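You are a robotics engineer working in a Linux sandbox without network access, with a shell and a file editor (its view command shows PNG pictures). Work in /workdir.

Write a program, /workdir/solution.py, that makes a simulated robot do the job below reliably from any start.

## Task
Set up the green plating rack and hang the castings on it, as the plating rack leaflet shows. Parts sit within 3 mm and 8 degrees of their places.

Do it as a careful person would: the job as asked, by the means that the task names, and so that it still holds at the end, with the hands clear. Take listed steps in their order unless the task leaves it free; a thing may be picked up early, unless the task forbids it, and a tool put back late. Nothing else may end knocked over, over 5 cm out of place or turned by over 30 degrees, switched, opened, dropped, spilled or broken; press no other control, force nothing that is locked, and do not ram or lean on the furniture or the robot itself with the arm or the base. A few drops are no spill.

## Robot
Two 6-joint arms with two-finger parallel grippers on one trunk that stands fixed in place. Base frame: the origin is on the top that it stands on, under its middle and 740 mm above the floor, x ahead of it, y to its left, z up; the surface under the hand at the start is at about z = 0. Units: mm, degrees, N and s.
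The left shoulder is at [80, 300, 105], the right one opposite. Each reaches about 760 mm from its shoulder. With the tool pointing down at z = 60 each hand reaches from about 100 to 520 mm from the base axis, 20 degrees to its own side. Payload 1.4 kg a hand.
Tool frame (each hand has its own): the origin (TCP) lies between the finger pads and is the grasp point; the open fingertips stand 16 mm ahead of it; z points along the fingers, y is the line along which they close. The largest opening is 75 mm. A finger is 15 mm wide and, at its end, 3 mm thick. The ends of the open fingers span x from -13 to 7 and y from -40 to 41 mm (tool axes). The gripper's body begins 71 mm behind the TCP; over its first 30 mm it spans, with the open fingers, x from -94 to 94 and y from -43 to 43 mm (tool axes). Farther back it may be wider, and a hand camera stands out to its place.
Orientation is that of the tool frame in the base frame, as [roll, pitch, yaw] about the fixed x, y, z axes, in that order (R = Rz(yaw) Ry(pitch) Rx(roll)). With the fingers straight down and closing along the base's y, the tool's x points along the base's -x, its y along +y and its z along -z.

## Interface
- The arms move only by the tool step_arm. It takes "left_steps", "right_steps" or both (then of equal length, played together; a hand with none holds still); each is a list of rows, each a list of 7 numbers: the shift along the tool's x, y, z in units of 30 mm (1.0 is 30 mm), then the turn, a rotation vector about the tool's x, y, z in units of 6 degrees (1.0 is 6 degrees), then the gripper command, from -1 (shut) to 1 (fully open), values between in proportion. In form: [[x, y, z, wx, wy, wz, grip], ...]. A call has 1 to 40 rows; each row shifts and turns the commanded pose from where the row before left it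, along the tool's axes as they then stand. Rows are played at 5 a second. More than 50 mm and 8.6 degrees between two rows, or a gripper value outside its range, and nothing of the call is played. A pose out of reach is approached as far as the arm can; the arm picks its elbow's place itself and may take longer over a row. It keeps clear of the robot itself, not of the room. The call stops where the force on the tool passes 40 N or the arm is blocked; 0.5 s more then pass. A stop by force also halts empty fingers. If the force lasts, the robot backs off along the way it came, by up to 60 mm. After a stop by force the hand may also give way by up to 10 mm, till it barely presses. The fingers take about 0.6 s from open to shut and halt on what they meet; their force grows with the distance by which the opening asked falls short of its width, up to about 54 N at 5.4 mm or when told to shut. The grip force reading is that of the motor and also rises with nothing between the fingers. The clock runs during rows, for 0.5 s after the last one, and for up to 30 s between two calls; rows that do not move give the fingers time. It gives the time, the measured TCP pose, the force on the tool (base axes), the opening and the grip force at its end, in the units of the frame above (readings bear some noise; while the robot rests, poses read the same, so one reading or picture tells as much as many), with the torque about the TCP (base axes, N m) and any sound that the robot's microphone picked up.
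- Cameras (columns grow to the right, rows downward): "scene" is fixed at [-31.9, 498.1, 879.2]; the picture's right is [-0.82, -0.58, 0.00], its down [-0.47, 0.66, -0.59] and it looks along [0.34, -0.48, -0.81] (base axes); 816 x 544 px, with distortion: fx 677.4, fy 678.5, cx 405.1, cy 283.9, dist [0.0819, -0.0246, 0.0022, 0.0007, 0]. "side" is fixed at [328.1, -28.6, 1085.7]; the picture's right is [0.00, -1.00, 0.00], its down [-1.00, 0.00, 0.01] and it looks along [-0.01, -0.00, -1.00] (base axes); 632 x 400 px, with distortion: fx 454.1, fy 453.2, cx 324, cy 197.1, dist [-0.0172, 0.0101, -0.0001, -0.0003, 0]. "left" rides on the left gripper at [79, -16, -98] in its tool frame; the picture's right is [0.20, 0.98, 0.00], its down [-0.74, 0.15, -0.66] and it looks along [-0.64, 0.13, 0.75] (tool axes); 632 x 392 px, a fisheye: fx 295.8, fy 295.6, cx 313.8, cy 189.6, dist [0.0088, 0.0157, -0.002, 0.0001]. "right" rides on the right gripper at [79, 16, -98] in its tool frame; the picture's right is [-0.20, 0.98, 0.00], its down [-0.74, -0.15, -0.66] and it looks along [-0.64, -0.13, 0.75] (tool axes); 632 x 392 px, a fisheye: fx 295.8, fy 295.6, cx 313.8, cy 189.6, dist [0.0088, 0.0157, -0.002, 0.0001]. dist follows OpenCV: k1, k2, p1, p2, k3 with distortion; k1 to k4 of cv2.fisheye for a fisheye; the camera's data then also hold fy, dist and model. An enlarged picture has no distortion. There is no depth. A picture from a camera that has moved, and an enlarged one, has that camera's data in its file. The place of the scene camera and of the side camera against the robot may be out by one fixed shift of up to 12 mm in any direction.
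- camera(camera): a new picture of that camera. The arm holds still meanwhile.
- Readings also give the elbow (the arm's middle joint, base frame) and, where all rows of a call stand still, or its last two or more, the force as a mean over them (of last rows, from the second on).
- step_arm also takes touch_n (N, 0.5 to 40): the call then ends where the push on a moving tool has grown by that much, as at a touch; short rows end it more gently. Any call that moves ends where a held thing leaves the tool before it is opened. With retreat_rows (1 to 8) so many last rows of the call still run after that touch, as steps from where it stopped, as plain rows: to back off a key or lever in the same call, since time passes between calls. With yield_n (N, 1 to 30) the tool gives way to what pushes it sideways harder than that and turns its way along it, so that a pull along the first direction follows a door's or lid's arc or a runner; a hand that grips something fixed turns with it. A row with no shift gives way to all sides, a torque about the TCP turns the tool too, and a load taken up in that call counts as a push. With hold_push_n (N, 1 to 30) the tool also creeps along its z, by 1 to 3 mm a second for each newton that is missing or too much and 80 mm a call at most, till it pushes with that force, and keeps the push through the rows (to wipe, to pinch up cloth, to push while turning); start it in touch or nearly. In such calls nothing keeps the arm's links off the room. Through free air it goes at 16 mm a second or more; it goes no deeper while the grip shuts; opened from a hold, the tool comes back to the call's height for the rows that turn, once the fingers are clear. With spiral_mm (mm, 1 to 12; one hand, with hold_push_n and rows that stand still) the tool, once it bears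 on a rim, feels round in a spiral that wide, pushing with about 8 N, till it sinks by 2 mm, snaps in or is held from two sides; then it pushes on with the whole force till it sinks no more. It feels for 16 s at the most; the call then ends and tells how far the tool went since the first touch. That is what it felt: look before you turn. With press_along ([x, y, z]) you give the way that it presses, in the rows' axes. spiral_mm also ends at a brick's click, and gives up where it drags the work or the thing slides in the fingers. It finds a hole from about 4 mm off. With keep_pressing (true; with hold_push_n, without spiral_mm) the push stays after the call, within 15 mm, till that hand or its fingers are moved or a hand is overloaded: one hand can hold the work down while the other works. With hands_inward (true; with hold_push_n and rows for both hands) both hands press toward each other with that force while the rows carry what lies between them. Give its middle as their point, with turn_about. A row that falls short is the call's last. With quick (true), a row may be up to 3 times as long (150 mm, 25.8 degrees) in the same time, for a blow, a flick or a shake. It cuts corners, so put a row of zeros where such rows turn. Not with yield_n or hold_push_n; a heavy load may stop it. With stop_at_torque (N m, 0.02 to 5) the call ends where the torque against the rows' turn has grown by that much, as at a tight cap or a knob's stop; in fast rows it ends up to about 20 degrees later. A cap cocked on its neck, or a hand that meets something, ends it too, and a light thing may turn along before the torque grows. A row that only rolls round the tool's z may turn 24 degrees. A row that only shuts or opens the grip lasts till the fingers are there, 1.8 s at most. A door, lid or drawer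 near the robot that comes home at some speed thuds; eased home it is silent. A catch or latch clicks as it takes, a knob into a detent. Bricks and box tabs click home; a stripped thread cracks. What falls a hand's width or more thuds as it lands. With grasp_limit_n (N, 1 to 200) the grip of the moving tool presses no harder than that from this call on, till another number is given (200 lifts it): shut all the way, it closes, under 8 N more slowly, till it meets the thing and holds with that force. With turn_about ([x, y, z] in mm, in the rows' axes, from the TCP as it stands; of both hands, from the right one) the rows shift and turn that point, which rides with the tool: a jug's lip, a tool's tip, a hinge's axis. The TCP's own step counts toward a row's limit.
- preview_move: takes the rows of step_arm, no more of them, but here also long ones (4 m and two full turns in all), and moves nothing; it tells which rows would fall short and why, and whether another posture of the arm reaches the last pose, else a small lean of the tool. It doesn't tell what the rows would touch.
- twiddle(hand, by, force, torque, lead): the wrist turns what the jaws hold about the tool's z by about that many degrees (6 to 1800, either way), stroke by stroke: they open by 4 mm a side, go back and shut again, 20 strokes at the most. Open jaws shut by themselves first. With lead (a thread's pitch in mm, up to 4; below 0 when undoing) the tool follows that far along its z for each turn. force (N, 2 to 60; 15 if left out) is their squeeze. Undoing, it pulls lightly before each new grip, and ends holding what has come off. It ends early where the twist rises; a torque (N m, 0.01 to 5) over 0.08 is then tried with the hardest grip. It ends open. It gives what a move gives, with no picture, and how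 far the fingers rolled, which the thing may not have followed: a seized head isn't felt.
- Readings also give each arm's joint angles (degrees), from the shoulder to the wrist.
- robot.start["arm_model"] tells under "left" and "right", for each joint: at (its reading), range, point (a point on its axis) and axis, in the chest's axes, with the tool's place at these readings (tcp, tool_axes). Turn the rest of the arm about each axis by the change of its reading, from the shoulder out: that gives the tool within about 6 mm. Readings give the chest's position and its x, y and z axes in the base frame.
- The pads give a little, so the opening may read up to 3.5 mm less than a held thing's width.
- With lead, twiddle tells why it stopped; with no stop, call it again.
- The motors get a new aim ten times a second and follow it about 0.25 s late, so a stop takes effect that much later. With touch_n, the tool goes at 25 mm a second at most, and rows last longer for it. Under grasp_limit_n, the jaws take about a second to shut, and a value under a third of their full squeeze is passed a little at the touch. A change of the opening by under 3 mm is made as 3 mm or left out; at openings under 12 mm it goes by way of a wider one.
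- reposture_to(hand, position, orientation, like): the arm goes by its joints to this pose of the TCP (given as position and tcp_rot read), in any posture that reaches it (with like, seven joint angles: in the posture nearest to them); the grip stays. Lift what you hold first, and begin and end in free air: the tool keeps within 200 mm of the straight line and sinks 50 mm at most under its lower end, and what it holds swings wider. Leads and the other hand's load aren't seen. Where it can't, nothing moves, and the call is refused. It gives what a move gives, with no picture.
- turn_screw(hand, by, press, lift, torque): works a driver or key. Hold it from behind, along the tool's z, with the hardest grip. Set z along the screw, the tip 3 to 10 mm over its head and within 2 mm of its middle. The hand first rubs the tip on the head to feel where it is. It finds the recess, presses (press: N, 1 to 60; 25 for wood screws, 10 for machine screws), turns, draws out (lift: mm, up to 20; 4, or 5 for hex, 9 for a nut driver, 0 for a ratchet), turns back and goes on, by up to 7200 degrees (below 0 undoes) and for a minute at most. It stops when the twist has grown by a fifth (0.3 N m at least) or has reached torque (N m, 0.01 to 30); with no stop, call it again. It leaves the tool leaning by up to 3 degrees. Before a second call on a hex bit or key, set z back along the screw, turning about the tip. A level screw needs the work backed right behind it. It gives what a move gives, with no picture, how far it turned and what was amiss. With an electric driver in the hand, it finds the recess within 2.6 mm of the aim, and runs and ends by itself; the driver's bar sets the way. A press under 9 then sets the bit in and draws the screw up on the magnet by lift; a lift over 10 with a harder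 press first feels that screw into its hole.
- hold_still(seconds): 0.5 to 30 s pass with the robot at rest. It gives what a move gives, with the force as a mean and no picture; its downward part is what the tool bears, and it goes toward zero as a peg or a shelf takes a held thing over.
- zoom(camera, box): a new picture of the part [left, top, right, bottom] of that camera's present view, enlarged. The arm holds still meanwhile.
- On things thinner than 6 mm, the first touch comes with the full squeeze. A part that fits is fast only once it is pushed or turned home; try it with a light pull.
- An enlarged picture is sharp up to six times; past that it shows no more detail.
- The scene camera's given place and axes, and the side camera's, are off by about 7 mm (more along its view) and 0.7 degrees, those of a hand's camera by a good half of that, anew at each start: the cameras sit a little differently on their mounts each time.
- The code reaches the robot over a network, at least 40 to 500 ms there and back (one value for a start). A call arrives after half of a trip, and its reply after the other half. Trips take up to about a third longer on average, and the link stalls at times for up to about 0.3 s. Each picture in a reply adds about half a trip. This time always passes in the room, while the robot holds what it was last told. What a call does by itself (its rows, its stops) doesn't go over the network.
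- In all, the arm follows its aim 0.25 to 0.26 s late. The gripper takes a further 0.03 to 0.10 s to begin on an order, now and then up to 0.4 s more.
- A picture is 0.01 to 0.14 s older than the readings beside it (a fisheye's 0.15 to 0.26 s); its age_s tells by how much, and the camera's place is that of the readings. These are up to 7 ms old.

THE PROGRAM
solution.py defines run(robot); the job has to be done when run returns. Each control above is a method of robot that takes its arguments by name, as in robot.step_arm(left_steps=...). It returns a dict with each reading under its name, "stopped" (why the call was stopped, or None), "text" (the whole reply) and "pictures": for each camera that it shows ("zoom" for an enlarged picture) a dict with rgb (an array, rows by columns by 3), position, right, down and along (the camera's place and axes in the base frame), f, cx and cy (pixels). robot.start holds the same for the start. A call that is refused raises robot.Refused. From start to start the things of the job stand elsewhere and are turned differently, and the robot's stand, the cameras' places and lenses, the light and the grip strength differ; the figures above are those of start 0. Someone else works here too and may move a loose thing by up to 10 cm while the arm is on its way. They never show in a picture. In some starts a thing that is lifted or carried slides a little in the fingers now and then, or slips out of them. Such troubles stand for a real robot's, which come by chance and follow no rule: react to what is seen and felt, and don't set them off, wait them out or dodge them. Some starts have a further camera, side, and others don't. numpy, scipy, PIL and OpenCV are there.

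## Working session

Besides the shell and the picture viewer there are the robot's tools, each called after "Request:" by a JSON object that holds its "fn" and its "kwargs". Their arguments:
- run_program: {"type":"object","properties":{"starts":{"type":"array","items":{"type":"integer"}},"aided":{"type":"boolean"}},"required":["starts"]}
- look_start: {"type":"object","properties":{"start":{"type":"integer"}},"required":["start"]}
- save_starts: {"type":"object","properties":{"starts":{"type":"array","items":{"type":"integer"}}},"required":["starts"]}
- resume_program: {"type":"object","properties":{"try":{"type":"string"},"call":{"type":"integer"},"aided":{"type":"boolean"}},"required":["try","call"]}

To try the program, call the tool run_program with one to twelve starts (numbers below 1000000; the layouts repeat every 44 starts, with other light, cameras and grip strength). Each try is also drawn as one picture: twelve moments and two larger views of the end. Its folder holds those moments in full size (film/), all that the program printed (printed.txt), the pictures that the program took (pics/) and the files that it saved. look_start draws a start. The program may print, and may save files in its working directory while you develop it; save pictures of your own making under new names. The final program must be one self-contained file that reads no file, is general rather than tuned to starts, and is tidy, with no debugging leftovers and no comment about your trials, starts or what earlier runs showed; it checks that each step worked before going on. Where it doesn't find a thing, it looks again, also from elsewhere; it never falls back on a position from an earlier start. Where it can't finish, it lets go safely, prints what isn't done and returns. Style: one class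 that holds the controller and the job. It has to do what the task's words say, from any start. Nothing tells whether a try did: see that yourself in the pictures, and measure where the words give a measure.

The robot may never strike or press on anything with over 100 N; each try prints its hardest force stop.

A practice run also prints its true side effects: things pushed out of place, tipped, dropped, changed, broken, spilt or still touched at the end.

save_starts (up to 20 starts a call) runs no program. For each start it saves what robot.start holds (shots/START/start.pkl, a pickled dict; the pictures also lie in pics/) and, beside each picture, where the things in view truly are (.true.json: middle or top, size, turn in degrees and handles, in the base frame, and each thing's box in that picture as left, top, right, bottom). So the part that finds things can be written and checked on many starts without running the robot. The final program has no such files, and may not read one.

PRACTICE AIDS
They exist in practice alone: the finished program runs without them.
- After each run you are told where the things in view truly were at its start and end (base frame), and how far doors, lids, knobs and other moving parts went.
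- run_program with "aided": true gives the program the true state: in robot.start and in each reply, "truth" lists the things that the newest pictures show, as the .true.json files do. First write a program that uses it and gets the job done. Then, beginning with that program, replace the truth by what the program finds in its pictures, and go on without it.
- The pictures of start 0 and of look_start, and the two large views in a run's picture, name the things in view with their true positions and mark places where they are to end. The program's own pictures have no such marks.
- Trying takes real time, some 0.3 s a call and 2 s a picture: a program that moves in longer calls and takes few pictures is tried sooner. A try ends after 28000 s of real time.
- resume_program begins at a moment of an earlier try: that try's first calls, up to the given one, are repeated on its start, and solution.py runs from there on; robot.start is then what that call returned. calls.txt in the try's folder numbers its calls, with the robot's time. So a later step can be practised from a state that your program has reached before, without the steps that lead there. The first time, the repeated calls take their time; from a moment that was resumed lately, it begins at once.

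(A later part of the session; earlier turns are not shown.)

View /workdir/m.png

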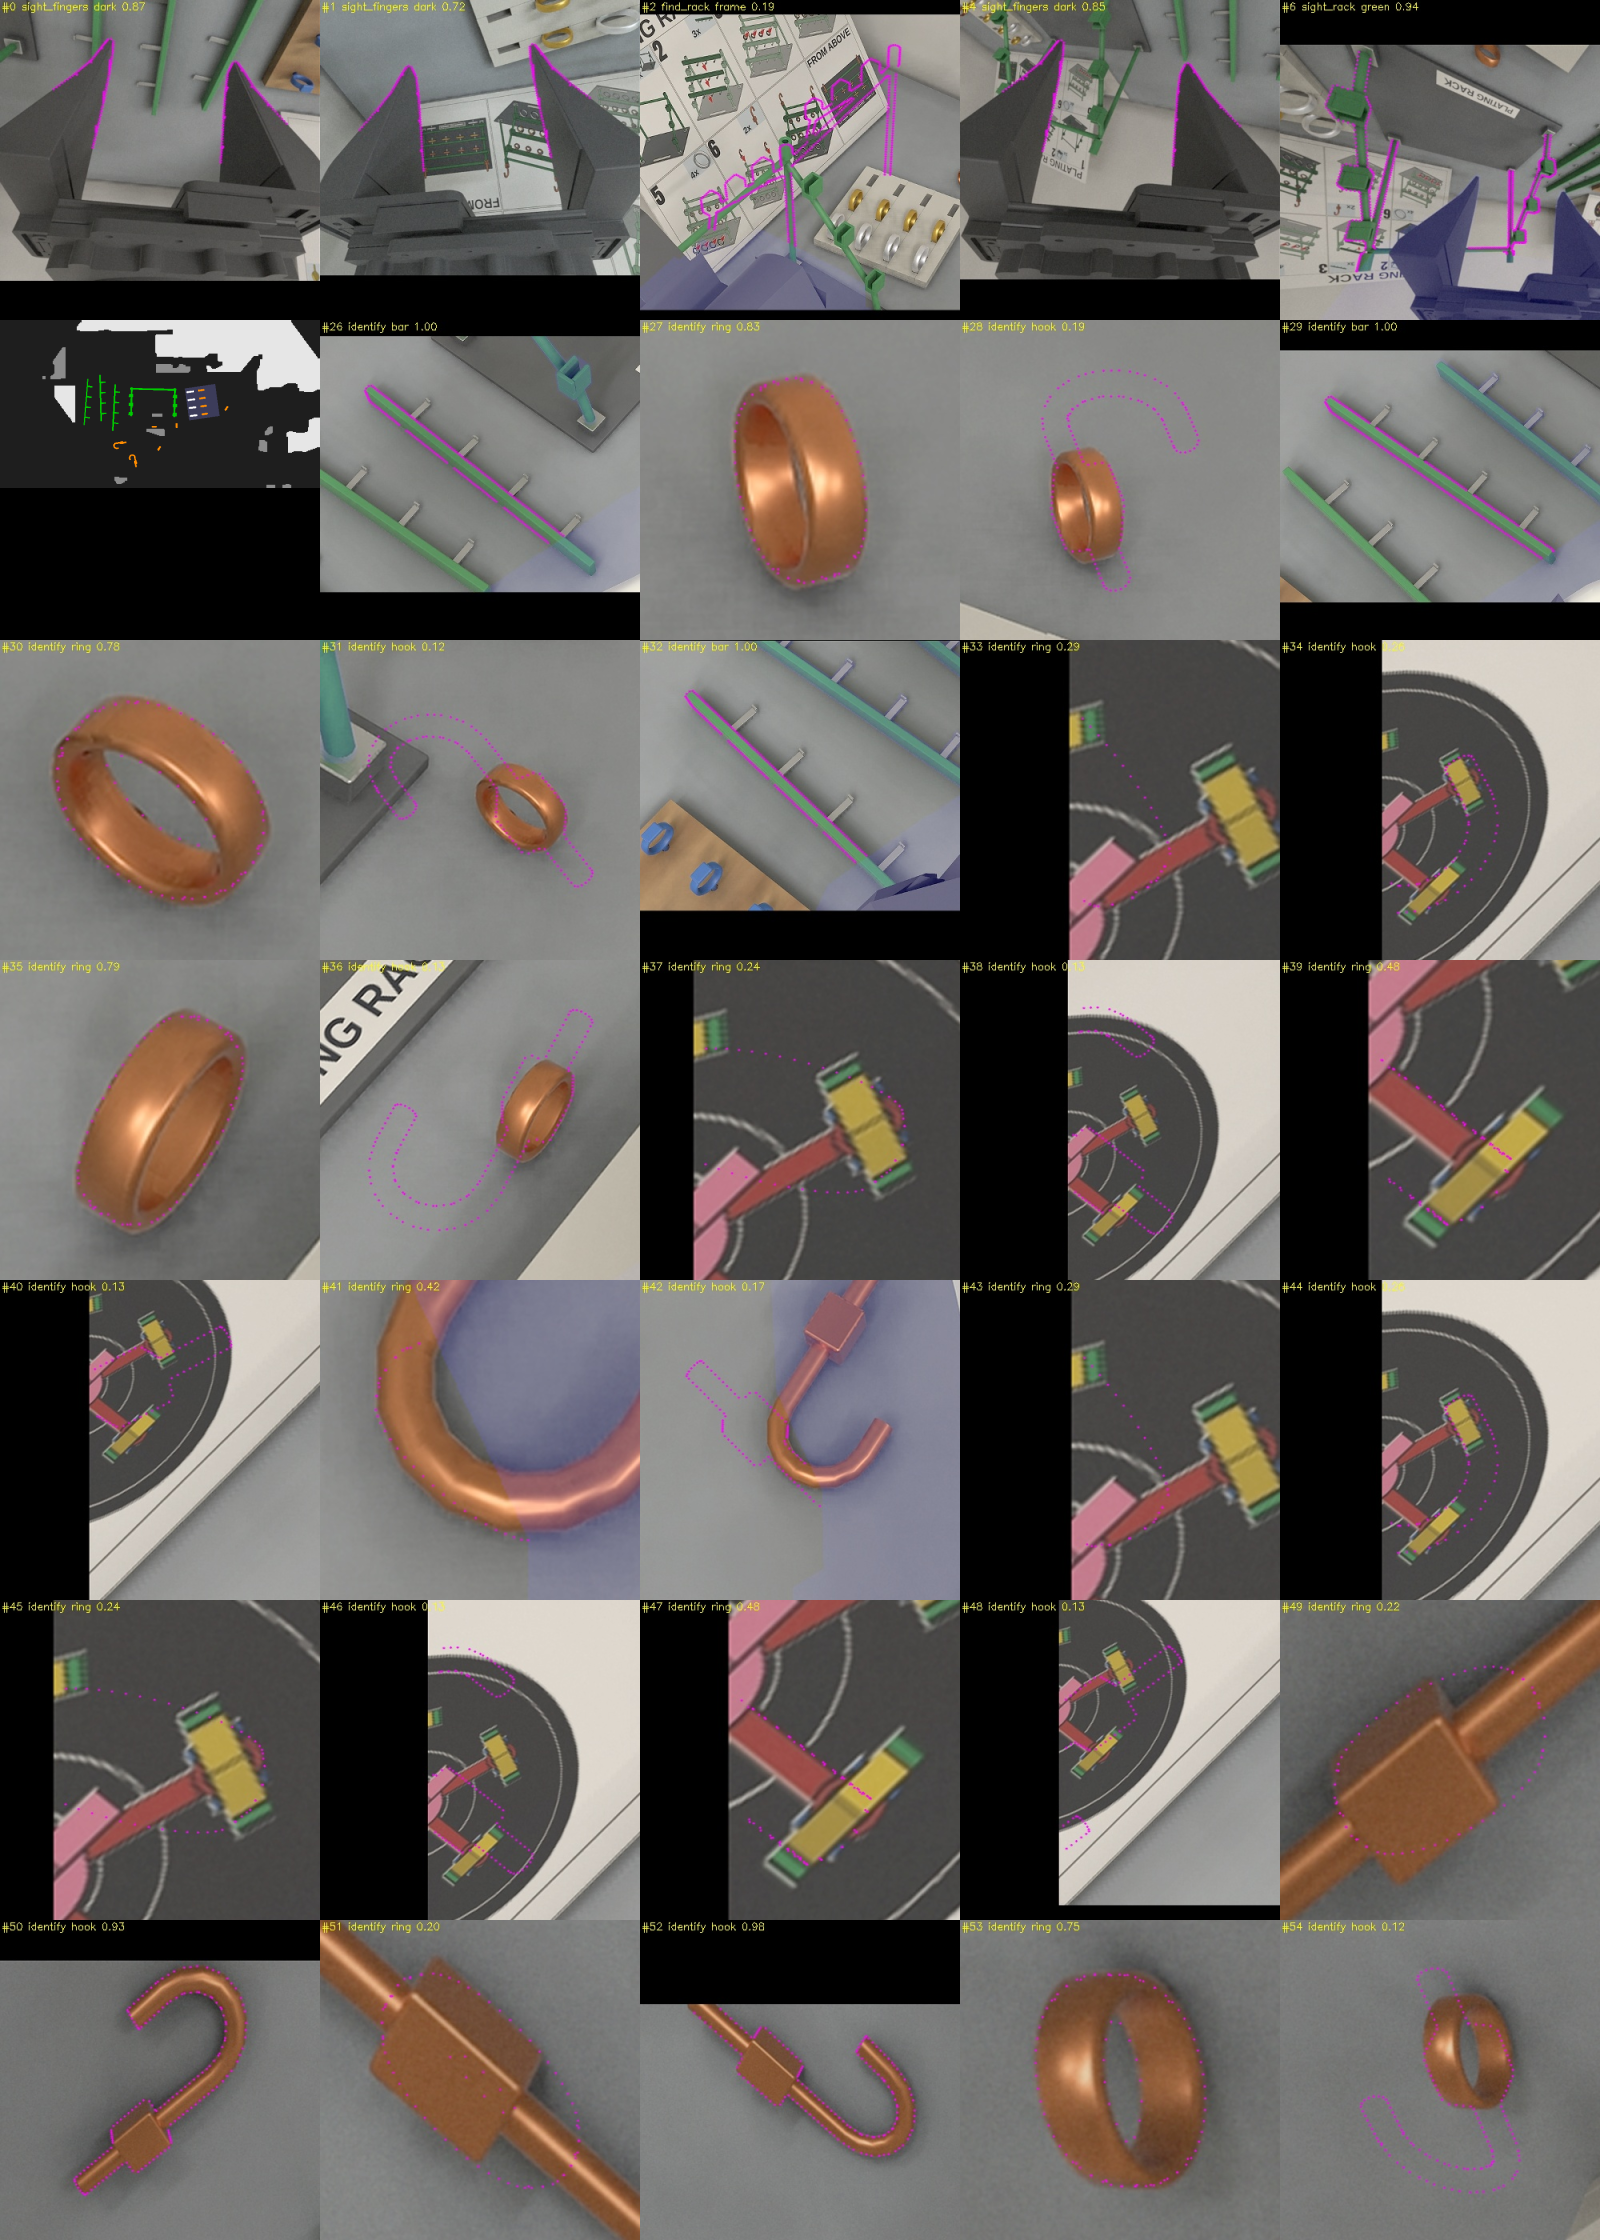

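```bash
cd /workdir && cat > x.py <<'E'
from v import *
D=load(14)
def obs(ids,sig):
    O=[]
    for i in ids:
        f=D['fits'][i];v=getview(D,f['v']);v.hidden=cv2.imdecode(f['hidden'],0);O.append(Bag(v=v,T=f['pose'],T0=f['pose'],cov=spread(sig,inv(f['pose'])@frame(*f['pose'][:3,3]))))
    return O
def ring(R,col):
  def b(P):
    section=[(w*x,R-d) for w in(-1,1) for x,d in((P[0],P[1]),(P[2],P[3]),(1.6,P[4]))];an=np.linspace(0,2*np.pi,25)
    return union([convex([[x,r*np.cos(a),r*np.sin(a)] for x,r in section for a in pr],1.6) for pr in zip(an,an[1:])],col)
  return b
import io,contextlib
def q(*a):
    with contextlib.redirect_stdout(io.StringIO()) as f: bundle(*a)
    print(f.getvalue().split('\n')[-2])
q(ring(11.5,'copper'),[3.3,2.5,3.5,.8,0],[.5]*5,obs([27,30,35,53],[3,3,.3,1,1,5]),6)
q(ring(15,'gold'),[3.3,2.5,3.5,.8,0],[.5]*5,obs(range(18,22),[3,3,.3,1,1,5]),6)
q(ring(18,'silver'),[3.3,2.5,3.5,.8,0],[.5]*5,obs(range(22,26),[3,3,.3,1,1,5]),6)
def hook(P):
    c,ch,ls,rs,r,h,R,e=P;curl=[[R-R*np.cos(a),0,h+R*np.sin(a)] for a in np.linspace(0,np.pi,9)];w=[[0,0,ch]]+curl
    return union([brick([-c,-c,-ch],[c,c,ch],1.5),rod([0,0,-ls],[0,0,-ch],rs,1.5,ends=True),rod(curl[-1],[2*R,0,e],r,1.5,ends=True)]+[rod(a,b,r,1.5) for a,b in zip(w,w[1:])],'copper')
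O=obs([50,52],[3,3,.3,3,3,5]);q(hook,[5.9,6.9,23.8,2.9,2.75,26,13,16],[1]*8,O,6);print([o.T[2] for o in O])
def bare_table(v):
    smooth=cv2.GaussianBlur(np.dstack([tint(v,'pale'),4*tint(v,'copper')]),(0,0),1.)
    slope=np.sqrt((cv2.Sobel(smooth,-1,1,0)**2+cv2.Sobel(smooth,-1,0,1)**2).sum(-1))/8
    work=paint(v,np.array([[[x,y,0] for x in(100,440) for y in(-400,400)]]))>0
    calm=cv2.morphologyEx((slope<max(.011,1.8*np.median(slope[work]))).astype(np.uint8),cv2.MORPH_OPEN,np.ones((5,5),np.uint8))
    usual=np.median(smooth[work&(calm>0)],0);off=smooth-usual
    calm&=(abs(off[...,1])<.2)&(off[...,0]<.25)&(off[...,0]>-.4)
    n,lab=cv2.connectedComponents(calm,connectivity=4);cnt=np.bincount(lab[work&(abs(off)<[.12,.07]).all(-1)],minlength=n);cnt[0]=0
    return (cnt>60)[lab],np.median(slope[work])
ims=[]
for s in range(0,32,2):
    st=pickle.load(open(f'shots/{s}/start.pkl','rb'))
    for c in('scene',) if s%8 else ('scene','side'):
        v=mkview(undist(st['pictures'][c]));b,m=bare_table(v);ims.append(over(v,[],400,hidden=b.astype(np.uint8),txt=f'{s} {m:.4f}'))
show(ims)
E
python3 x.py
```

```text
5 0.981 [ 3.13  2.14  3.21  0.28 -0.09]
5 0.793 [3.82 2.94 3.27 1.1  0.15]
5 0.82 [ 3.08  2.54  3.53  0.83 -0.04]
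5 0.968 [ 5.82  6.82 23.45  2.92  2.78 26.05 13.08 16.18]
[array([ 0.03,  1.  , -0.09,  6.34]), array([ 0.01,  0.99, -0.11,  6.79])]
```

View /workdir/m.png

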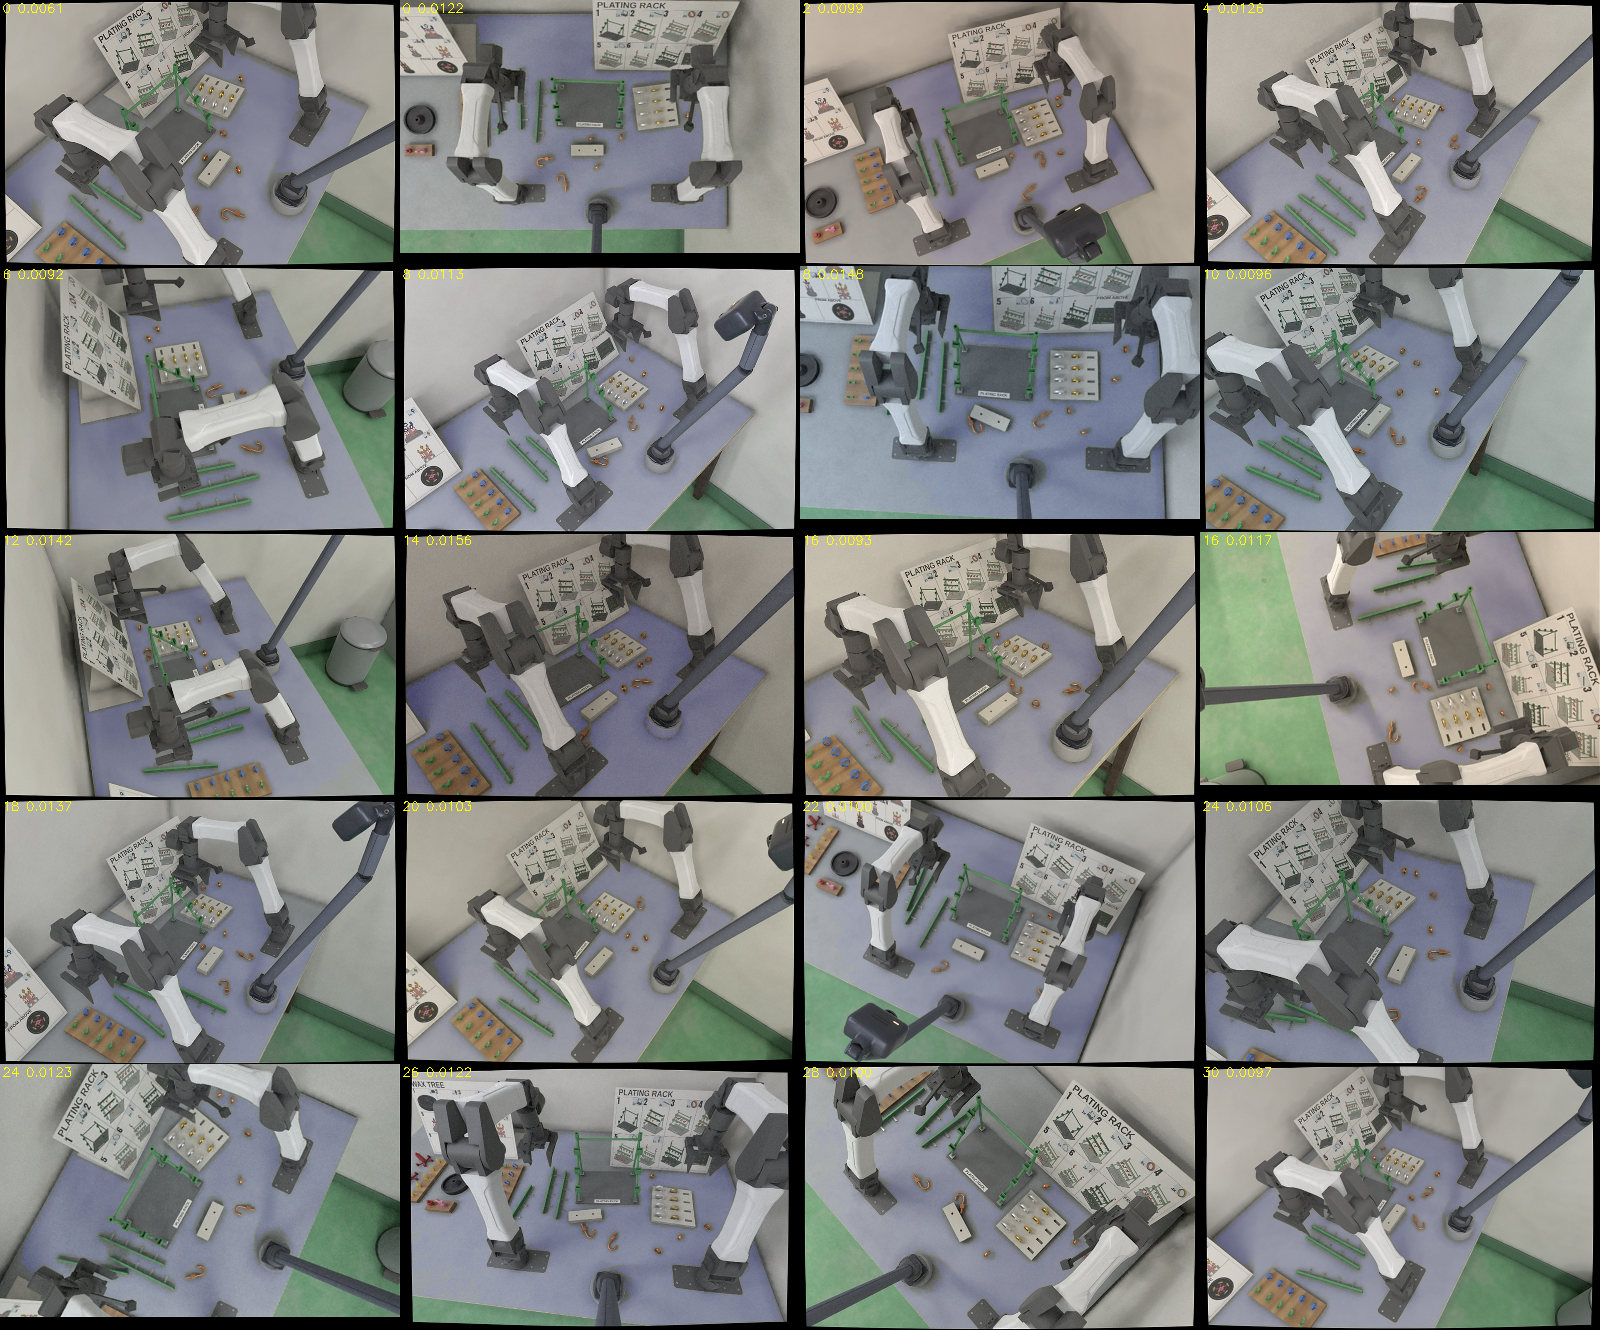

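```bash
cd /workdir && cat > ed.py <<'E'
import glob
def rep(a,b,n=1):
    hit=[f for f in glob.glob('/workdir/src/*') if a in open(f).read()]
    assert len(hit)==1,(len(hit),a[:70]);s=open(hit[0]).read();assert n==0 or s.count(a)==n,(s.count(a),a[:70]);open(hit[0],'w').write(s.replace(a,b))
def span(a,z,b):
    hit=[f for f in glob.glob('/workdir/src/p*') if a in open(f).read()];assert len(hit)==1,(len(hit),a[:70])
    s=open(hit[0]).read();assert s.count(a)==1,a;i=s.index(a);j=s.index(z,i+1) if z else len(s);open(hit[0],'w').write(s[:i]+b+s[j:])
E
python3 - <<'E'
from ed import *
rep("((3.3, WALL), (3.5, 1.1), (1.6, 0.))","((3.2, WALL), (3.3, .4), (1.6, -.05))");rep("WALL = 2.5","WALL = 2.2")
rep("(('medium hoop', -6), ('large hoop', 50))","(('medium hoop', -3.8), ('large hoop', 52.2))");rep("frame(shift, 6)","frame(shift, 4)")
rep("frame(z=6, rx=94), frame(z=6, rx=-94)","frame(z=6.5, rx=96), frame(z=6.5, rx=-96)")
rep("tilt, 1, 13, 11.8, abs(tilt + 20) / 15)\n            for tilt in (-20, -10, 0, 15)","tilt, 1 + 1.5 * end, 13, 11.8, abs(tilt + 20) / 15)\n            for tilt in (-20, -10, 0, 15)")
rep("margin = FINGER_ROUNDING + .075 * (20 - z)","margin = FINGER_ROUNDING + .08 * (16 - z)")
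rep("""    green = cv2.resize(((tint(view, 'green') > .12) & (hidden == 0)).astype(np.uint8), None, fx=.5, fy=.5)
    blur = 4 * view.f / norm(view.pose[:3, 3] - [350, 0, 100])
""","""    blur = 4 * view.f / max(250, norm(view.pose[:3, 3] - [350, 0, 100]))
    green = cv2.resize((tint(view, 'green') > .12).astype(np.uint8), None, fx=.5, fy=.5)
    green = cv2.morphologyEx(green, cv2.MORPH_TOPHAT, np.ones((2 * int(2.5 * blur) + 1,) * 2, np.uint8))
""")
rep("def rack_guesses(view, hidden):","def rack_guesses(view):");rep("rack_guesses(wide, wide.hidden)","rack_guesses(wide)");rep("rack_guesses(view, view.hidden)","rack_guesses(view)")
rep("def blobs(view","""def table_and_clutter(view):
    \"\"\"The pixels that show the bare table, and those that show something light or coloured on it.\"\"\"
    smooth = cv2.GaussianBlur(np.dstack([tint(view, 'pale'), 4 * tint(view, 'copper')]), (0, 0), 1.)
    slope = np.sqrt((cv2.Sobel(smooth, -1, 1, 0) ** 2 + cv2.Sobel(smooth, -1, 0, 1) ** 2).sum(-1)) / 8
    near = (paint(view, [CORNERS * [180, 420, 0] + [270, 0, 0]]) > 0) & (view.hidden == 0)
    calm = (slope < max(.011, 1.8 * np.median(slope[near]))) & (view.hidden == 0)
    off = smooth - np.median(smooth[near & calm], 0)
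    light, colour = off[..., 0], abs(off[..., 1])
    labels, count = ndimage.label(ndimage.binary_opening(calm & (colour < .2) & (abs(light + .07) < .33), np.ones((5, 5))))
    typical = np.bincount(labels[near & (abs(light) < .13) & (colour < .08)], minlength=count + 1)
    bare = ndimage.binary_dilation((typical > 50)[labels] & (labels > 0), iterations=2)
    return bare, ~bare & ((light > -.1) | (colour > .1) & (light > -.35))


def blobs(view""")
span("        near = (abs(cells[..., :2]","        clutter = cv2.morph","""        bare, taken = np.zeros((2, *cells.shape[:2]), bool)
        for view in self.overviews:
            paint(view, [CORNERS * [88, 128, 5]], self.rack.pose, view.known)
            for thing in self.things:
                view.known |= grown(paint(view, SHAPES[thing.kind].hulls, thing.pose), 4)
            at = project(view, cells)
            bare |= sample(np.uint8(view.bare), at) > 0
            taken |= sample(np.uint8(view.taken & (view.known == 0)), at) > 0
""")
rep("                wide.known = wide.hidden.copy()\n","                wide.bare, wide.taken = table_and_clutter(wide)\n                wide.known = wide.hidden.copy()\n")
rep("        for swing in (None, 75, 25):\n            if swing is not None:\n                self.park(self.arms[0], swing)\n","        for left, right in ((75, 0), (30, 0), (75, 50)):\n            self.park(self.arms[0], left)\n            self.park(self.arms[1], right)\n")
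rep("held=None, hold=None, in_step=False)","held=None, hold=None, in_step=False, way_out=[])")
rep("[arm.q + [0, -22, 0, 0, 0, 0], PARKED - [0, 0, 25, 0, 0, 0]]","[arm.q + [0, -22, 0, 0, 0, 0], PARKED - [0, 0, 15, 0, 0, 0], PARKED]")
rep("PARKED = np.array([0., -25, 112, 78, 0, 0])","PARKED = np.array([0., -25, 110, 80, 0, 0])")
E
cat > src/p5.py <<'E'
    # ------------------------------------------------------------ planning

    def way_in(self, kind, tool, on_rack):
        """The tool's poses, from far to near, by which it comes to `tool`."""
        if on_rack:
            shifts = [(-42, 0, 14), (-21, 0, 7), (0, 0, 6)] if kind in RADIUS else [(0, 0, 42), (0, 0, 23)]
            shifts = np.array(shifts) @ self.rack.pose[:3, :3].T
        else:
            shifts = np.outer([45, 25, 9], unit(UP - tool[:3, 1] * tool[2, 1]))
        return [frame(*shift) @ tool for shift in shifts] + [tool]

    def best_reach(self, arm, kind, pose, grasp, on_rack, ignored=None):
        """The best tool pose for a grasp on a part at `pose`, with its cost; None if there is no room or reach."""
        others = self.robot_balls([])
        offsets = self.errors[arm.part][:6]
        tools = pose @ LIKENESSES[kind] @ grasp.pose
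        q = angles_for(arm.side, tools) - offsets
        costs = 5 * abs(np.arcsin(np.clip(tools[:, 2, 1], -1, 1))) + norm(q[:, 4:] / [70, 120], axis=1)
        costs[(leeway(q) < 2) | (tools[:, 2, 2] > .1)] = np.inf
        best = None
        for tool, cost in sorted(zip(tools, costs), key=lambda pair: pair[1]):
            if cost >= (best.cost if best else np.inf):
                break
            poses = self.way_in(kind, tool, on_rack)[::-1] + [tool @ frame(z=-BACK_OFF)] * on_rack
            path = angles_for(arm.side, np.array(poses)) - offsets
            if leeway(path).min() < 2:
                continue
            cost += max(0, 8 - leeway(path).min()) / 4
            for at, angles in zip(poses, path):
                balls = self.body_balls(arm, angles, at, grasp.width + SPARE_OPENING)
                if self.gap(balls, others, [ignored], 0.) < 0:
                    break
                cost += 1.5 * (self.clutter_gap(balls, True) < 0)
            else:
                if not best or cost < best.cost:
                    best = Bag(tool=tool, cost=cost, pose=pose)
        return best

    def best_turn(self, seat, yaw):
        """The best arm and grasp for turning a hook that stands in its socket by `yaw` off its heading."""
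        options = []
        for arm, grasp in itertools.product(self.arms, TURNING_GRASPS):
            reaches = list(itertools.takewhile(bool, (
                self.best_reach(arm, 'hook', self.rack.pose @ seat.pose @ frame(rz=angle), grasp, True, seat.thing)
                for angle in (yaw, yaw / 2, 0))))
            if len(reaches) == 3:
                options.append(Bag(arm=arm, grasp=grasp, cost=grasp.cost + max(reach.cost for reach in reaches)))
        return cheapest(options)

    def best_seating(self, arm, seat, grasp):
        """How a part held so goes into its seat.  A hook may go in askew if it can be turned afterwards."""
        for yaw in sorted(range(-120, 121, 10), key=abs) if seat.kind == 'hook' else [0]:
            reach = self.best_reach(arm, seat.kind, self.rack.pose @ seat.pose @ frame(rz=yaw), grasp, True, arm.held)
            if reach and (yaw == 0 or self.best_turn(seat, yaw)):
                reach.cost += abs(yaw) / 30 + 2 * (yaw != 0)
                return reach
        return None

    def free_places(self, thing):
        """Poses on the bare table at which a part could be set down, nearest first."""
        balls, others = SHAPES[thing.kind].balls, self.robot_balls(self.arms)
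        rests = resting(thing.kind)
        now = int(np.argmax([rest[2, :3] @ thing.pose[2, :3] for rest in rests]))
        spots = np.mgrid[170:440:45., -400:410:45.].reshape(2, -1).T
        for spot in sorted(spots, key=lambda spot: norm(spot - thing.pose[:2, 3])):
            for number, yaw in itertools.product({now if thing.kind == 'hook' else 0, now}, range(0, 360, 30)):
                pose = frame(*spot, rz=yaw) @ rests[number]
                around = np.c_[apply(pose, balls[:, :3])[:, :2], np.full((len(balls), 2), 27)]
                if self.top_under(pose[:3, 3]) == 0 and self.gap(around, others, [thing], 0.) >= 0:
                    yield pose

    def plan(self, seat):
        """Which part to take for a seat, with which arm and grasp, and where to set it down first if need be."""
        kind = seat.kind
        pairs = list(itertools.product(self.arms, GRASPS[kind]))
        finals = [(arm, grasp, reach.cost) for arm, grasp in pairs if (reach := self.best_seating(arm, seat, grasp))]

        def picks(thing, pose, choices):
            return [Bag(arm=arm, grasp=grasp, thing=thing, via=None,
                        cost=cost + grasp.cost + reach.cost + pose[0, 3] / 100 + 3 * thing.failures.count(grasp.name))
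                    for arm, grasp, cost in choices if (reach := self.best_reach(arm, kind, pose, grasp, False, thing))]

        direct = [pick for thing in self.loose(kind) for pick in picks(thing, thing.pose, finals)]
        if direct or not finals:
            return cheapest(direct)
        options = []
        for thing in self.loose(kind):
            firsts = sorted(picks(thing, thing.pose, [(*pair, 0) for pair in pairs]), key=lambda pick: pick.cost)
            for pose in self.free_places(thing) if firsts else ():
                first, down = next(((pick, reach) for pick in firsts if (
                    reach := self.best_reach(pick.arm, kind, pose, pick.grasp, False, thing))), (None, None))
                second = first and cheapest(picks(thing, pose, finals))
                if second:
                    options.append(Bag(**{**vars(first), 'via': pose, 'cost': first.cost + down.cost + 2 * second.cost}))
                if len(options) > 20:
                    break
        return cheapest(options)

    # ------------------------------------------------------------ taking and placing

    def sight_part(self, arm, thing, near, doubt):
        """Measures a part anew, around the point `near`, with a hand's camera."""
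        shape = SHAPES[thing.kind]
        points = apply(thing.pose, shape.balls[:, :3])
        view = self.look_at(arm.name, points[norm(points - near, axis=1) < 75], 5 + 3 * doubt)
        hidden = self.masked(view, thing)
        sigmas = [doubt, doubt, min(doubt, 1.5), 1.5, 1.5, doubt * (.5 if thing.kind == 'bar' else 2)]
        found = best_fit(view, shape, [thing.pose], sigmas, hidden)
        if found.score < GOOD_SCORE[shape.colour]:
            return False
        thing.pose = found.pose
        thing.on_rack = inv(self.rack.pose) @ found.pose
        return True

    def sight_held(self, arm):
        """Measures how the part lies between the fingers."""
        shape, tool = SHAPES[arm.held.kind], self.tool_pose(arm)
        if not -4.5 < arm.opening - arm.width < 3:
            raise Setback(f'the {arm.name} hand has lost the {arm.held.kind}')
        points = apply(arm.hold, shape.balls[:, :3])
        view = self.look_at(arm.name, apply(tool, points[points[:, 0] > -45]), 10)
        hidden = self.masked(view, arm.held) if arm.held.kind == 'bar' else view.hidden
        askew = 3 if arm.held.kind in RADIUS else .5
        fits = []
        for tip in (0, 14, -14, 30, -30):
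            guess = frame(z=12, ry=tip) @ frame(z=-12) @ arm.hold
            cov = spread([2, .5, 2, askew, 4, askew], inv(guess) @ frame(z=12))
            fits.append(fit(view, shape, tool @ guess, cov, hidden))
            if fits[-1].score > GOOD_SCORE[shape.colour] + .15:
                break
        found = max(fits, key=lambda found: found.score)
        if found.score > GOOD_SCORE[shape.colour]:
            arm.hold = inv(tool) @ found.pose
        self.carry_along()

    def pick(self, arm, thing, grasp):
        """Closes a hand on a part, looking at it twice on the way."""
        on_rack = thing.seat is not None
        self.park(self.arms[arm.side > 0])
        reach = self.best_reach(arm, thing.kind, thing.pose, grasp, on_rack, thing)
        if not reach:
            raise Setback(f'no room to take the {thing.kind}')
        grip = inv(thing.pose) @ reach.tool
        self.travel(arm, self.solve(arm, self.way_in(thing.kind, reach.tool, on_rack)[0]), grasp.width + SPARE_OPENING)
        arm.way_out = [self.tool_pose(arm)]
        for doubt, part in ((4, slice(1, -1)), (1, slice(-1, None))):
            if not self.sight_part(arm, thing, reach.tool[:3, 3], doubt) and doubt > 1:
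                self.forget(thing)
                raise Setback(f'the {thing.kind} is not where it was')
            self.glide(arm, self.way_in(thing.kind, thing.pose @ grip, on_rack)[part], 7.)
        target = thing.pose @ grip
        self.settle(arm, target, target @ frame(z=12), [1.2, 1.8, 1.2, 2.5, 3, 2.5])
        hold = inv(self.tool_pose(arm)) @ thing.pose
        self.set_grip(arm, 0)
        arm.held, arm.width, arm.hold = thing, grasp.width, frame(*(hold - inv(grip))[:3] @ grip[:, 3] * [1, 0, 1]) @ inv(grip)
        if not -4.5 < arm.opening - grasp.width < 2:
            raise Setback(f'the fingers missed the {thing.kind}')

    def lift(self, arm):
        tool = self.tool_pose(arm)
        heights = [height for height in (20, 45) if leeway(self.solve(arm, frame(z=height) @ tool)) > 0]
        self.glide(arm, [frame(z=max(heights, default=10)) @ tool], 10., free=False)
        arm.way_out = []
        self.sight_held(arm)

    def let_go(self, arm):
        self.carry_along()
        thing, arm.held = arm.held, None
        thing.on_rack = inv(self.rack.pose) @ thing.pose
        self.set_grip(arm, arm.width + SPARE_OPENING)
        arm.way_out = [self.tool_pose(arm) @ frame(z=-BACK_OFF)]
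        self.back_out(arm)

    def back_out(self, arm):
        poses, arm.way_out = [pose for pose in arm.way_out if leeway(self.solve(arm, pose)) > 0], []
        if poses:
            self.glide(arm, poses, 10., free=False)

    def held_grasp(self, arm):
        return Bag(pose=inv(arm.hold), width=arm.width)

    def set_down(self, arm, tool, pose):
        """Sets the held part down on the table at `pose`, with the tool at about `tool`."""
        kind = arm.held.kind
        target = min(pose @ LIKENESSES[kind] @ inv(arm.hold), key=lambda other: norm((other - tool)[:3, :3]))
        self.travel(arm, self.solve(arm, frame(z=35) @ target))
        arm.way_out = [self.tool_pose(arm)]
        self.glide(arm, [frame(z=7) @ target])
        self.glide(arm, [target], 4., free=False)
        self.settle(arm, target, frame(*(target @ arm.hold)[:3, 3]), [5, 5, 1, 1.5, 1.5, 5], 2)
        self.let_go(arm)

    def bring(self, arm, place, tolerance=None, about=np.eye(4), look=False, pace=6., free=True):
        """Brings the held part to a pose in the rack's frame, optionally with a fresh look before the last nudges."""
        self.glide(arm, [self.rack.pose @ place @ inv(arm.hold)], pace, free)
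        if look:
            self.sight_rack(arm)
            self.sight_held(arm)
        if tolerance:
            self.settle(arm, self.rack.pose @ place @ inv(arm.hold), self.rack.pose @ frame(*(place @ about)[:3, 3]), tolerance)

    def held_miss(self, arm, place):
        return twist(inv(self.rack.pose @ place) @ self.tool_pose(arm) @ arm.hold)

    def lay_bar(self, arm, place):
        """Dips the bar's near end into its pocket, slides it to the pocket's end wall, and lowers the far end."""
        end = np.sign(inv(arm.hold)[1, 3])
        corner = frame(0, end * 115.5, -9)

        def tilted(along, up, tilt):
            return place @ corner @ frame(0, end * along, up, rx=-end * tilt) @ inv(corner)

        self.bring(arm, tilted(-4, 22, 3), [.7, 1.5, 2, .7, 2, .35], look=True)
        self.bring(arm, tilted(-3.5, 9, 3), [.6, 2.5, 2, .7, 2, .35], frame(y=-end * 60), free=False)
        self.bring(arm, tilted(2, 8, 3), pace=3., free=False)
        self.bring(arm, tilted(1.5, 0, 0), pace=3., look=True, free=False)
        miss = self.held_miss(arm, place)
        return miss[2] + 2 * abs(miss[3]) < 9

    def hang_casting(self, arm, place):
        """Threads the casting over the prong's lip and lowers it on to the prong."""
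        self.bring(arm, frame(-21, 0, 7) @ place, [4, 2, 2, 4, 3, 3])
        self.bring(arm, frame(0, 0, 6) @ place, [1.5, 1.5, 2.5, 4, 2.5, 2], look=True)
        self.bring(arm, frame(0, 0, 1) @ place, [.6, 1.2, 1.3, 4, 2.5, 2], pace=3., free=False)
        miss = self.held_miss(arm, place)
        return abs(miss[0]) < 2 and norm(miss[1:3]) < 5

    def plant_hook(self, arm, place):
        """Lowers the hook's stem into the socket."""
        tip = frame(z=-24)
        self.bring(arm, frame(z=23) @ place, [.6, .6, 2, 1, 1, 3], tip, look=True)
        self.bring(arm, frame(z=12) @ place, [1, 1, 3, 1, 1, 3], tip, pace=3., free=False)
        self.bring(arm, frame(z=-1) @ place, pace=3., look=True, free=False)
        miss = self.held_miss(arm, place)
        return miss[2] < 6 and norm(miss[:2]) < 3 and norm(miss[3:5]) < 8

    def seat_part(self, arm, seat):
        """Carries the held part to its seat, puts it in and lets go."""
        thing = arm.held
        put = {'bar': self.lay_bar, 'hook': self.plant_hook}.get(seat.kind, self.hang_casting)
        for _ in range(5):
            reach = self.best_seating(arm, seat, self.held_grasp(arm))
            if not reach:
                break
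            place, grip = inv(self.rack.pose) @ reach.tool @ arm.hold, arm.hold
            self.travel(arm, self.solve(arm, self.way_in(seat.kind, reach.tool, True)[0]))
            self.sight_rack(arm)
            self.sight_held(arm)
            target = self.rack.pose @ place @ inv(arm.hold)
            if abs(twist(inv(reach.tool) @ target)).max() > 7:
                continue
            arm.way_out = self.way_in(seat.kind, target, True)[-2::-1]
            if put(arm, place):
                thing.seat, seat.thing, thing.on_rack = seat, thing, place
                self.let_go(arm)
                return
            self.back_out(arm)
        raise Setback(f'the {seat.kind} does not go into its seat')

    def seat_miss(self, seat):
        """How far, in mm and in degrees, a seat's part was last seen from its place."""
        off = inv(seat.pose) @ seat.thing.on_rack
        angle = np.degrees(np.arccos(min(1, abs(off[0, 0])))) if seat.kind in RADIUS else norm(twist(off)[3:])
        return norm(off[:3, 3]), angle

    def inspect(self, arm, seat):
        """Checks with a hand's camera that a part is in its seat."""
        self.sight_rack(arm)
        if not self.sight_part(arm, seat.thing, self.tool_pose(arm)[:3, 3] + 45 * self.tool_pose(arm)[:3, 2], 2):
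            self.forget(seat.thing)
            raise Setback(f'the {seat.kind} has not stayed in its seat')

    def turn_hook(self, seat):
        """Takes a hook that stands in its socket by the collar, and turns its curl to the back."""
        yaw = heading(seat.thing.on_rack)
        turn = self.best_turn(seat, yaw)
        if not turn:
            raise Setback('no room to turn the hook')
        arm = turn.arm
        self.pick(arm, seat.thing, turn.grasp)
        tool = self.tool_pose(arm)
        axis = frame(*(tool @ arm.hold)[:3, 3])
        yaw = heading(inv(self.rack.pose) @ tool @ arm.hold)
        self.glide(arm, [axis @ frame(rz=-angle) @ inv(axis) @ tool for angle in np.linspace(0, yaw, 8)[1:]], 10., free=False)
        self.bring(arm, frame(z=-.5) @ seat.pose, [2, 2, 1.5, 3, 3, 1.2], free=False)
        self.let_go(arm)
        self.inspect(arm, seat)

    # ------------------------------------------------------------ the job

    def is_done(self, seat):
        return bool(seat.thing) and (np.array(self.seat_miss(seat)) < [2.4, 6]).all()

    def work_on(self, seat):
        if seat.thing and seat.kind == 'hook':
            return self.turn_hook(seat)
        if seat.thing:
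            raise Setback('off')
        if not self.loose(seat.kind):
            self.survey([seat.kind], afresh=True)
        plan = self.plan(seat)
        if not plan:
            raise Setback(f'no {seat.kind} can be taken')
        plan.thing.failures.append(plan.grasp.name)
        via = plan.via is not None and self.best_reach(plan.arm, seat.kind, plan.via, plan.grasp, False, plan.thing)
        self.pick(plan.arm, plan.thing, plan.grasp)
        self.lift(plan.arm)
        if via:
            return self.set_down(plan.arm, via.tool, plan.via)
        self.seat_part(plan.arm, seat)
        self.inspect(plan.arm, seat)

    def recover(self):
        for arm in self.arms:
            if arm.held and not -4.5 < arm.opening - arm.width < 2:
                self.forget(arm.held)
                arm.held = None
                self.set_grip(arm, arm.width + SPARE_OPENING)
            self.back_out(arm)
            if arm.held:
                raise RuntimeError('still held')

    def run(self):
        self.get_ready()
        for seat in self.seats:
            for _ in range(5):
                if self.is_done(seat):
                    break
                try:
                    self.work_on(seat)
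                except Setback as setback:
                    self.recover()
        for arm in self.arms:
            self.park(arm)


def run(robot):
    PlatingRackJob(robot).run()
E
python3 - <<'E'
from ed import *
span("def grasps(kind):","    if kind in RADIUS:\n        deep",'''def grasp(at, tilt, pad_x, pad_z, width, cost):
    """A tool pose in a part's frame: down on to `at`, tilted toward its x, with that spot of the pads on it."""
    pose = at @ frame(ry=180 - tilt) @ frame(-pad_x, 0, -pad_z)
    return Bag(pose=pose, name=pose.tobytes(), width=width, cost=cost)


def grasps(kind):
''')
rep("LIKENESSES = {","TURNING_GRASPS = [grasp(frame(z=2, rz=way), tilt, 1.5, 12, 11.8, abs(tilt - 45) / 15)\n                  for tilt in (45, 35, 60) for way in (0, 90, -90, 180)]\nLIKENESSES = {")
rep("PARKED = np","SPARE_OPENING = 14.\nBACK_OFF = 36.\nGOOD_SCORE = {'green': .55, 'copper': .55, 'gold': .5, 'silver': .35}\nPARKED = np")
rep("class Setback","def cheapest(options):\n    return min(options, key=lambda option: option.cost, default=None)\n\n\nclass Setback")
rep("failures=0","failures=[]");rep("held=None, hold=None,","held=None, hold=None, width=0.,")
rep("    def dump(s):","""    def plan(s,seat):
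        p=super().plan(seat)
        if p: L('  ->',p.arm.name,p.thing.pose[:3,3].round(),'grasp',twist(p.grasp.pose).round(),'via',p.via is not None and (p.via[:3,3].round(),round(heading(p.via))),round(p.cost,1))
        return p
    def inspect(s,arm,seat):
        super().inspect(arm,seat);L('  MISS',seat.kind,(inv(seat.pose)@seat.thing.on_rack)[:3,3].round(1),np.round(s.seat_miss(seat),1))
    def set_grip(s,arm,o): super().set_grip(arm,o);L('  grip',o,arm.opening)
    def held_miss(s,arm,p): m=super().held_miss(arm,p);L('  held_miss',m.round(1),'F',D.last[arm.name+'_force']);return m
    def dump(s):""")
E
cat > t.py <<'E'
NOSIDE=False
def main(j):
    j.run()
    print([f'{s.kind[0]}{"%.1f/%.0f"%j.seat_miss(s) if s.thing else "-"}' for s in j.seats])
E
./mk.sh
```

```text
1618 solution.py
```

Request:
{"fn": "run_program", "kwargs": {"starts": [0], "aided": true}}

```text
start 0: the program ran to its end; ended at 471 s after 245 calls; force stops 0; side effects: rack medium hoop is still touched; picture: runs/015_start0/film.png
truly, at the start (base frame, mm): plating rack frame middle [393.0, 29.0, 108.0], turned -92.0 degrees; pronged bar middle [368.0, 214.0, 9.0], turned -4.0 degrees; pronged bar middle [418.0, 280.0, 9.0], turned 1.0 degrees; pronged bar middle [398.0, 354.0, 9.0], turned -5.0 degrees; cast ring middle [273.0, -87.0, 12.0], turned 178.0 degrees; cast ring middle [163.0, 4.0, 12.0], turned -35.0 degrees; cast ring middle [355.0, -337.0, 12.0], turned 143.0 degrees; cast ring middle [269.0, 26.0, 12.0], turned 91.0 degrees; cast medium hoop middle [329.0, -228.0, 20.0], turned -83.0 degrees; cast medium hoop middle [368.0, -223.0, 20.0], turned -83.0 degrees; cast medium hoop middle [408.0, -218.0, 20.0], turned -83.0 degrees; cast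 medium hoop middle [448.0, -213.0, 20.0], turned -83.0 degrees; cast large hoop middle [322.0, -172.0, 23.0], turned -83.0 degrees; cast large hoop middle [361.0, -167.0, 23.0], turned -83.0 degrees; cast large hoop middle [401.0, -162.0, 23.0], turned -83.0 degrees; cast large hoop middle [441.0, -157.0, 23.0], turned -83.0 degrees
truly, at the end (base frame, mm): plating rack frame middle [393.0, 29.0, 108.0], turned -92.0 degrees; pronged bar middle [322.0, 33.0, 71.0], turned -92.0 degrees; pronged bar middle [367.0, 31.0, 121.0], turned -92.0 degrees; pronged bar middle [398.0, 354.0, 9.0], turned -5.0 degrees; cast ring middle [379.0, -124.0, 12.0], turned 97.0 degrees; cast ring middle [416.0, 108.0, 17.0], turned -92.0 degrees; cast ring middle [376.0, 102.0, 9.0], turned 98.0 degrees; cast ring middle [390.0, -126.0, 12.0], turned 87.0 degrees; cast medium hoop middle [328.0, -229.0, 63.0], turned -83.0 degrees; cast medium hoop middle [368.0, -223.0, 20.0], turned -83.0 degrees; cast medium hoop middle [408.0, -218.0, 20.0], turned -83.0 degrees; cast medium hoop middle [448.0, -213.0, 20.0], turned -83.0 degrees; cast large hoop middle [322.0, -172.0, 23.0], turned -83.0 degrees; cast large hoop middle [361.0, -167.0, 23.0], turned -83.0 degrees; cast large hoop middle [401.0, -162.0, 23.0], turned -83.0 degrees; cast large hoop middle [441.0, -157.0, 23.0], turned -83.0 degrees
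into its seat')
<run_path>.Setback: the medium hoop does not go into its seat

During handling of the above exception, another exception occurred:

Traceback (most recent call last):
  File "solution.py", line 1612, in run
    try: main(j)
         ~~~~^^^
  File "solution.py", line 1617, in main
    j.run()
    ~~~~~^^
  File "solution.py", line 1528, in run
    self.recover()
    ~~~~~~~~~~~~^^
  File "solution.py", line 1604, in g
    try: return f(s,*a,**k)
                ~^^^^^^^^^^
  File "solution.py", line 1517, in recover
    raise RuntimeError('still held')
RuntimeError: still held
```

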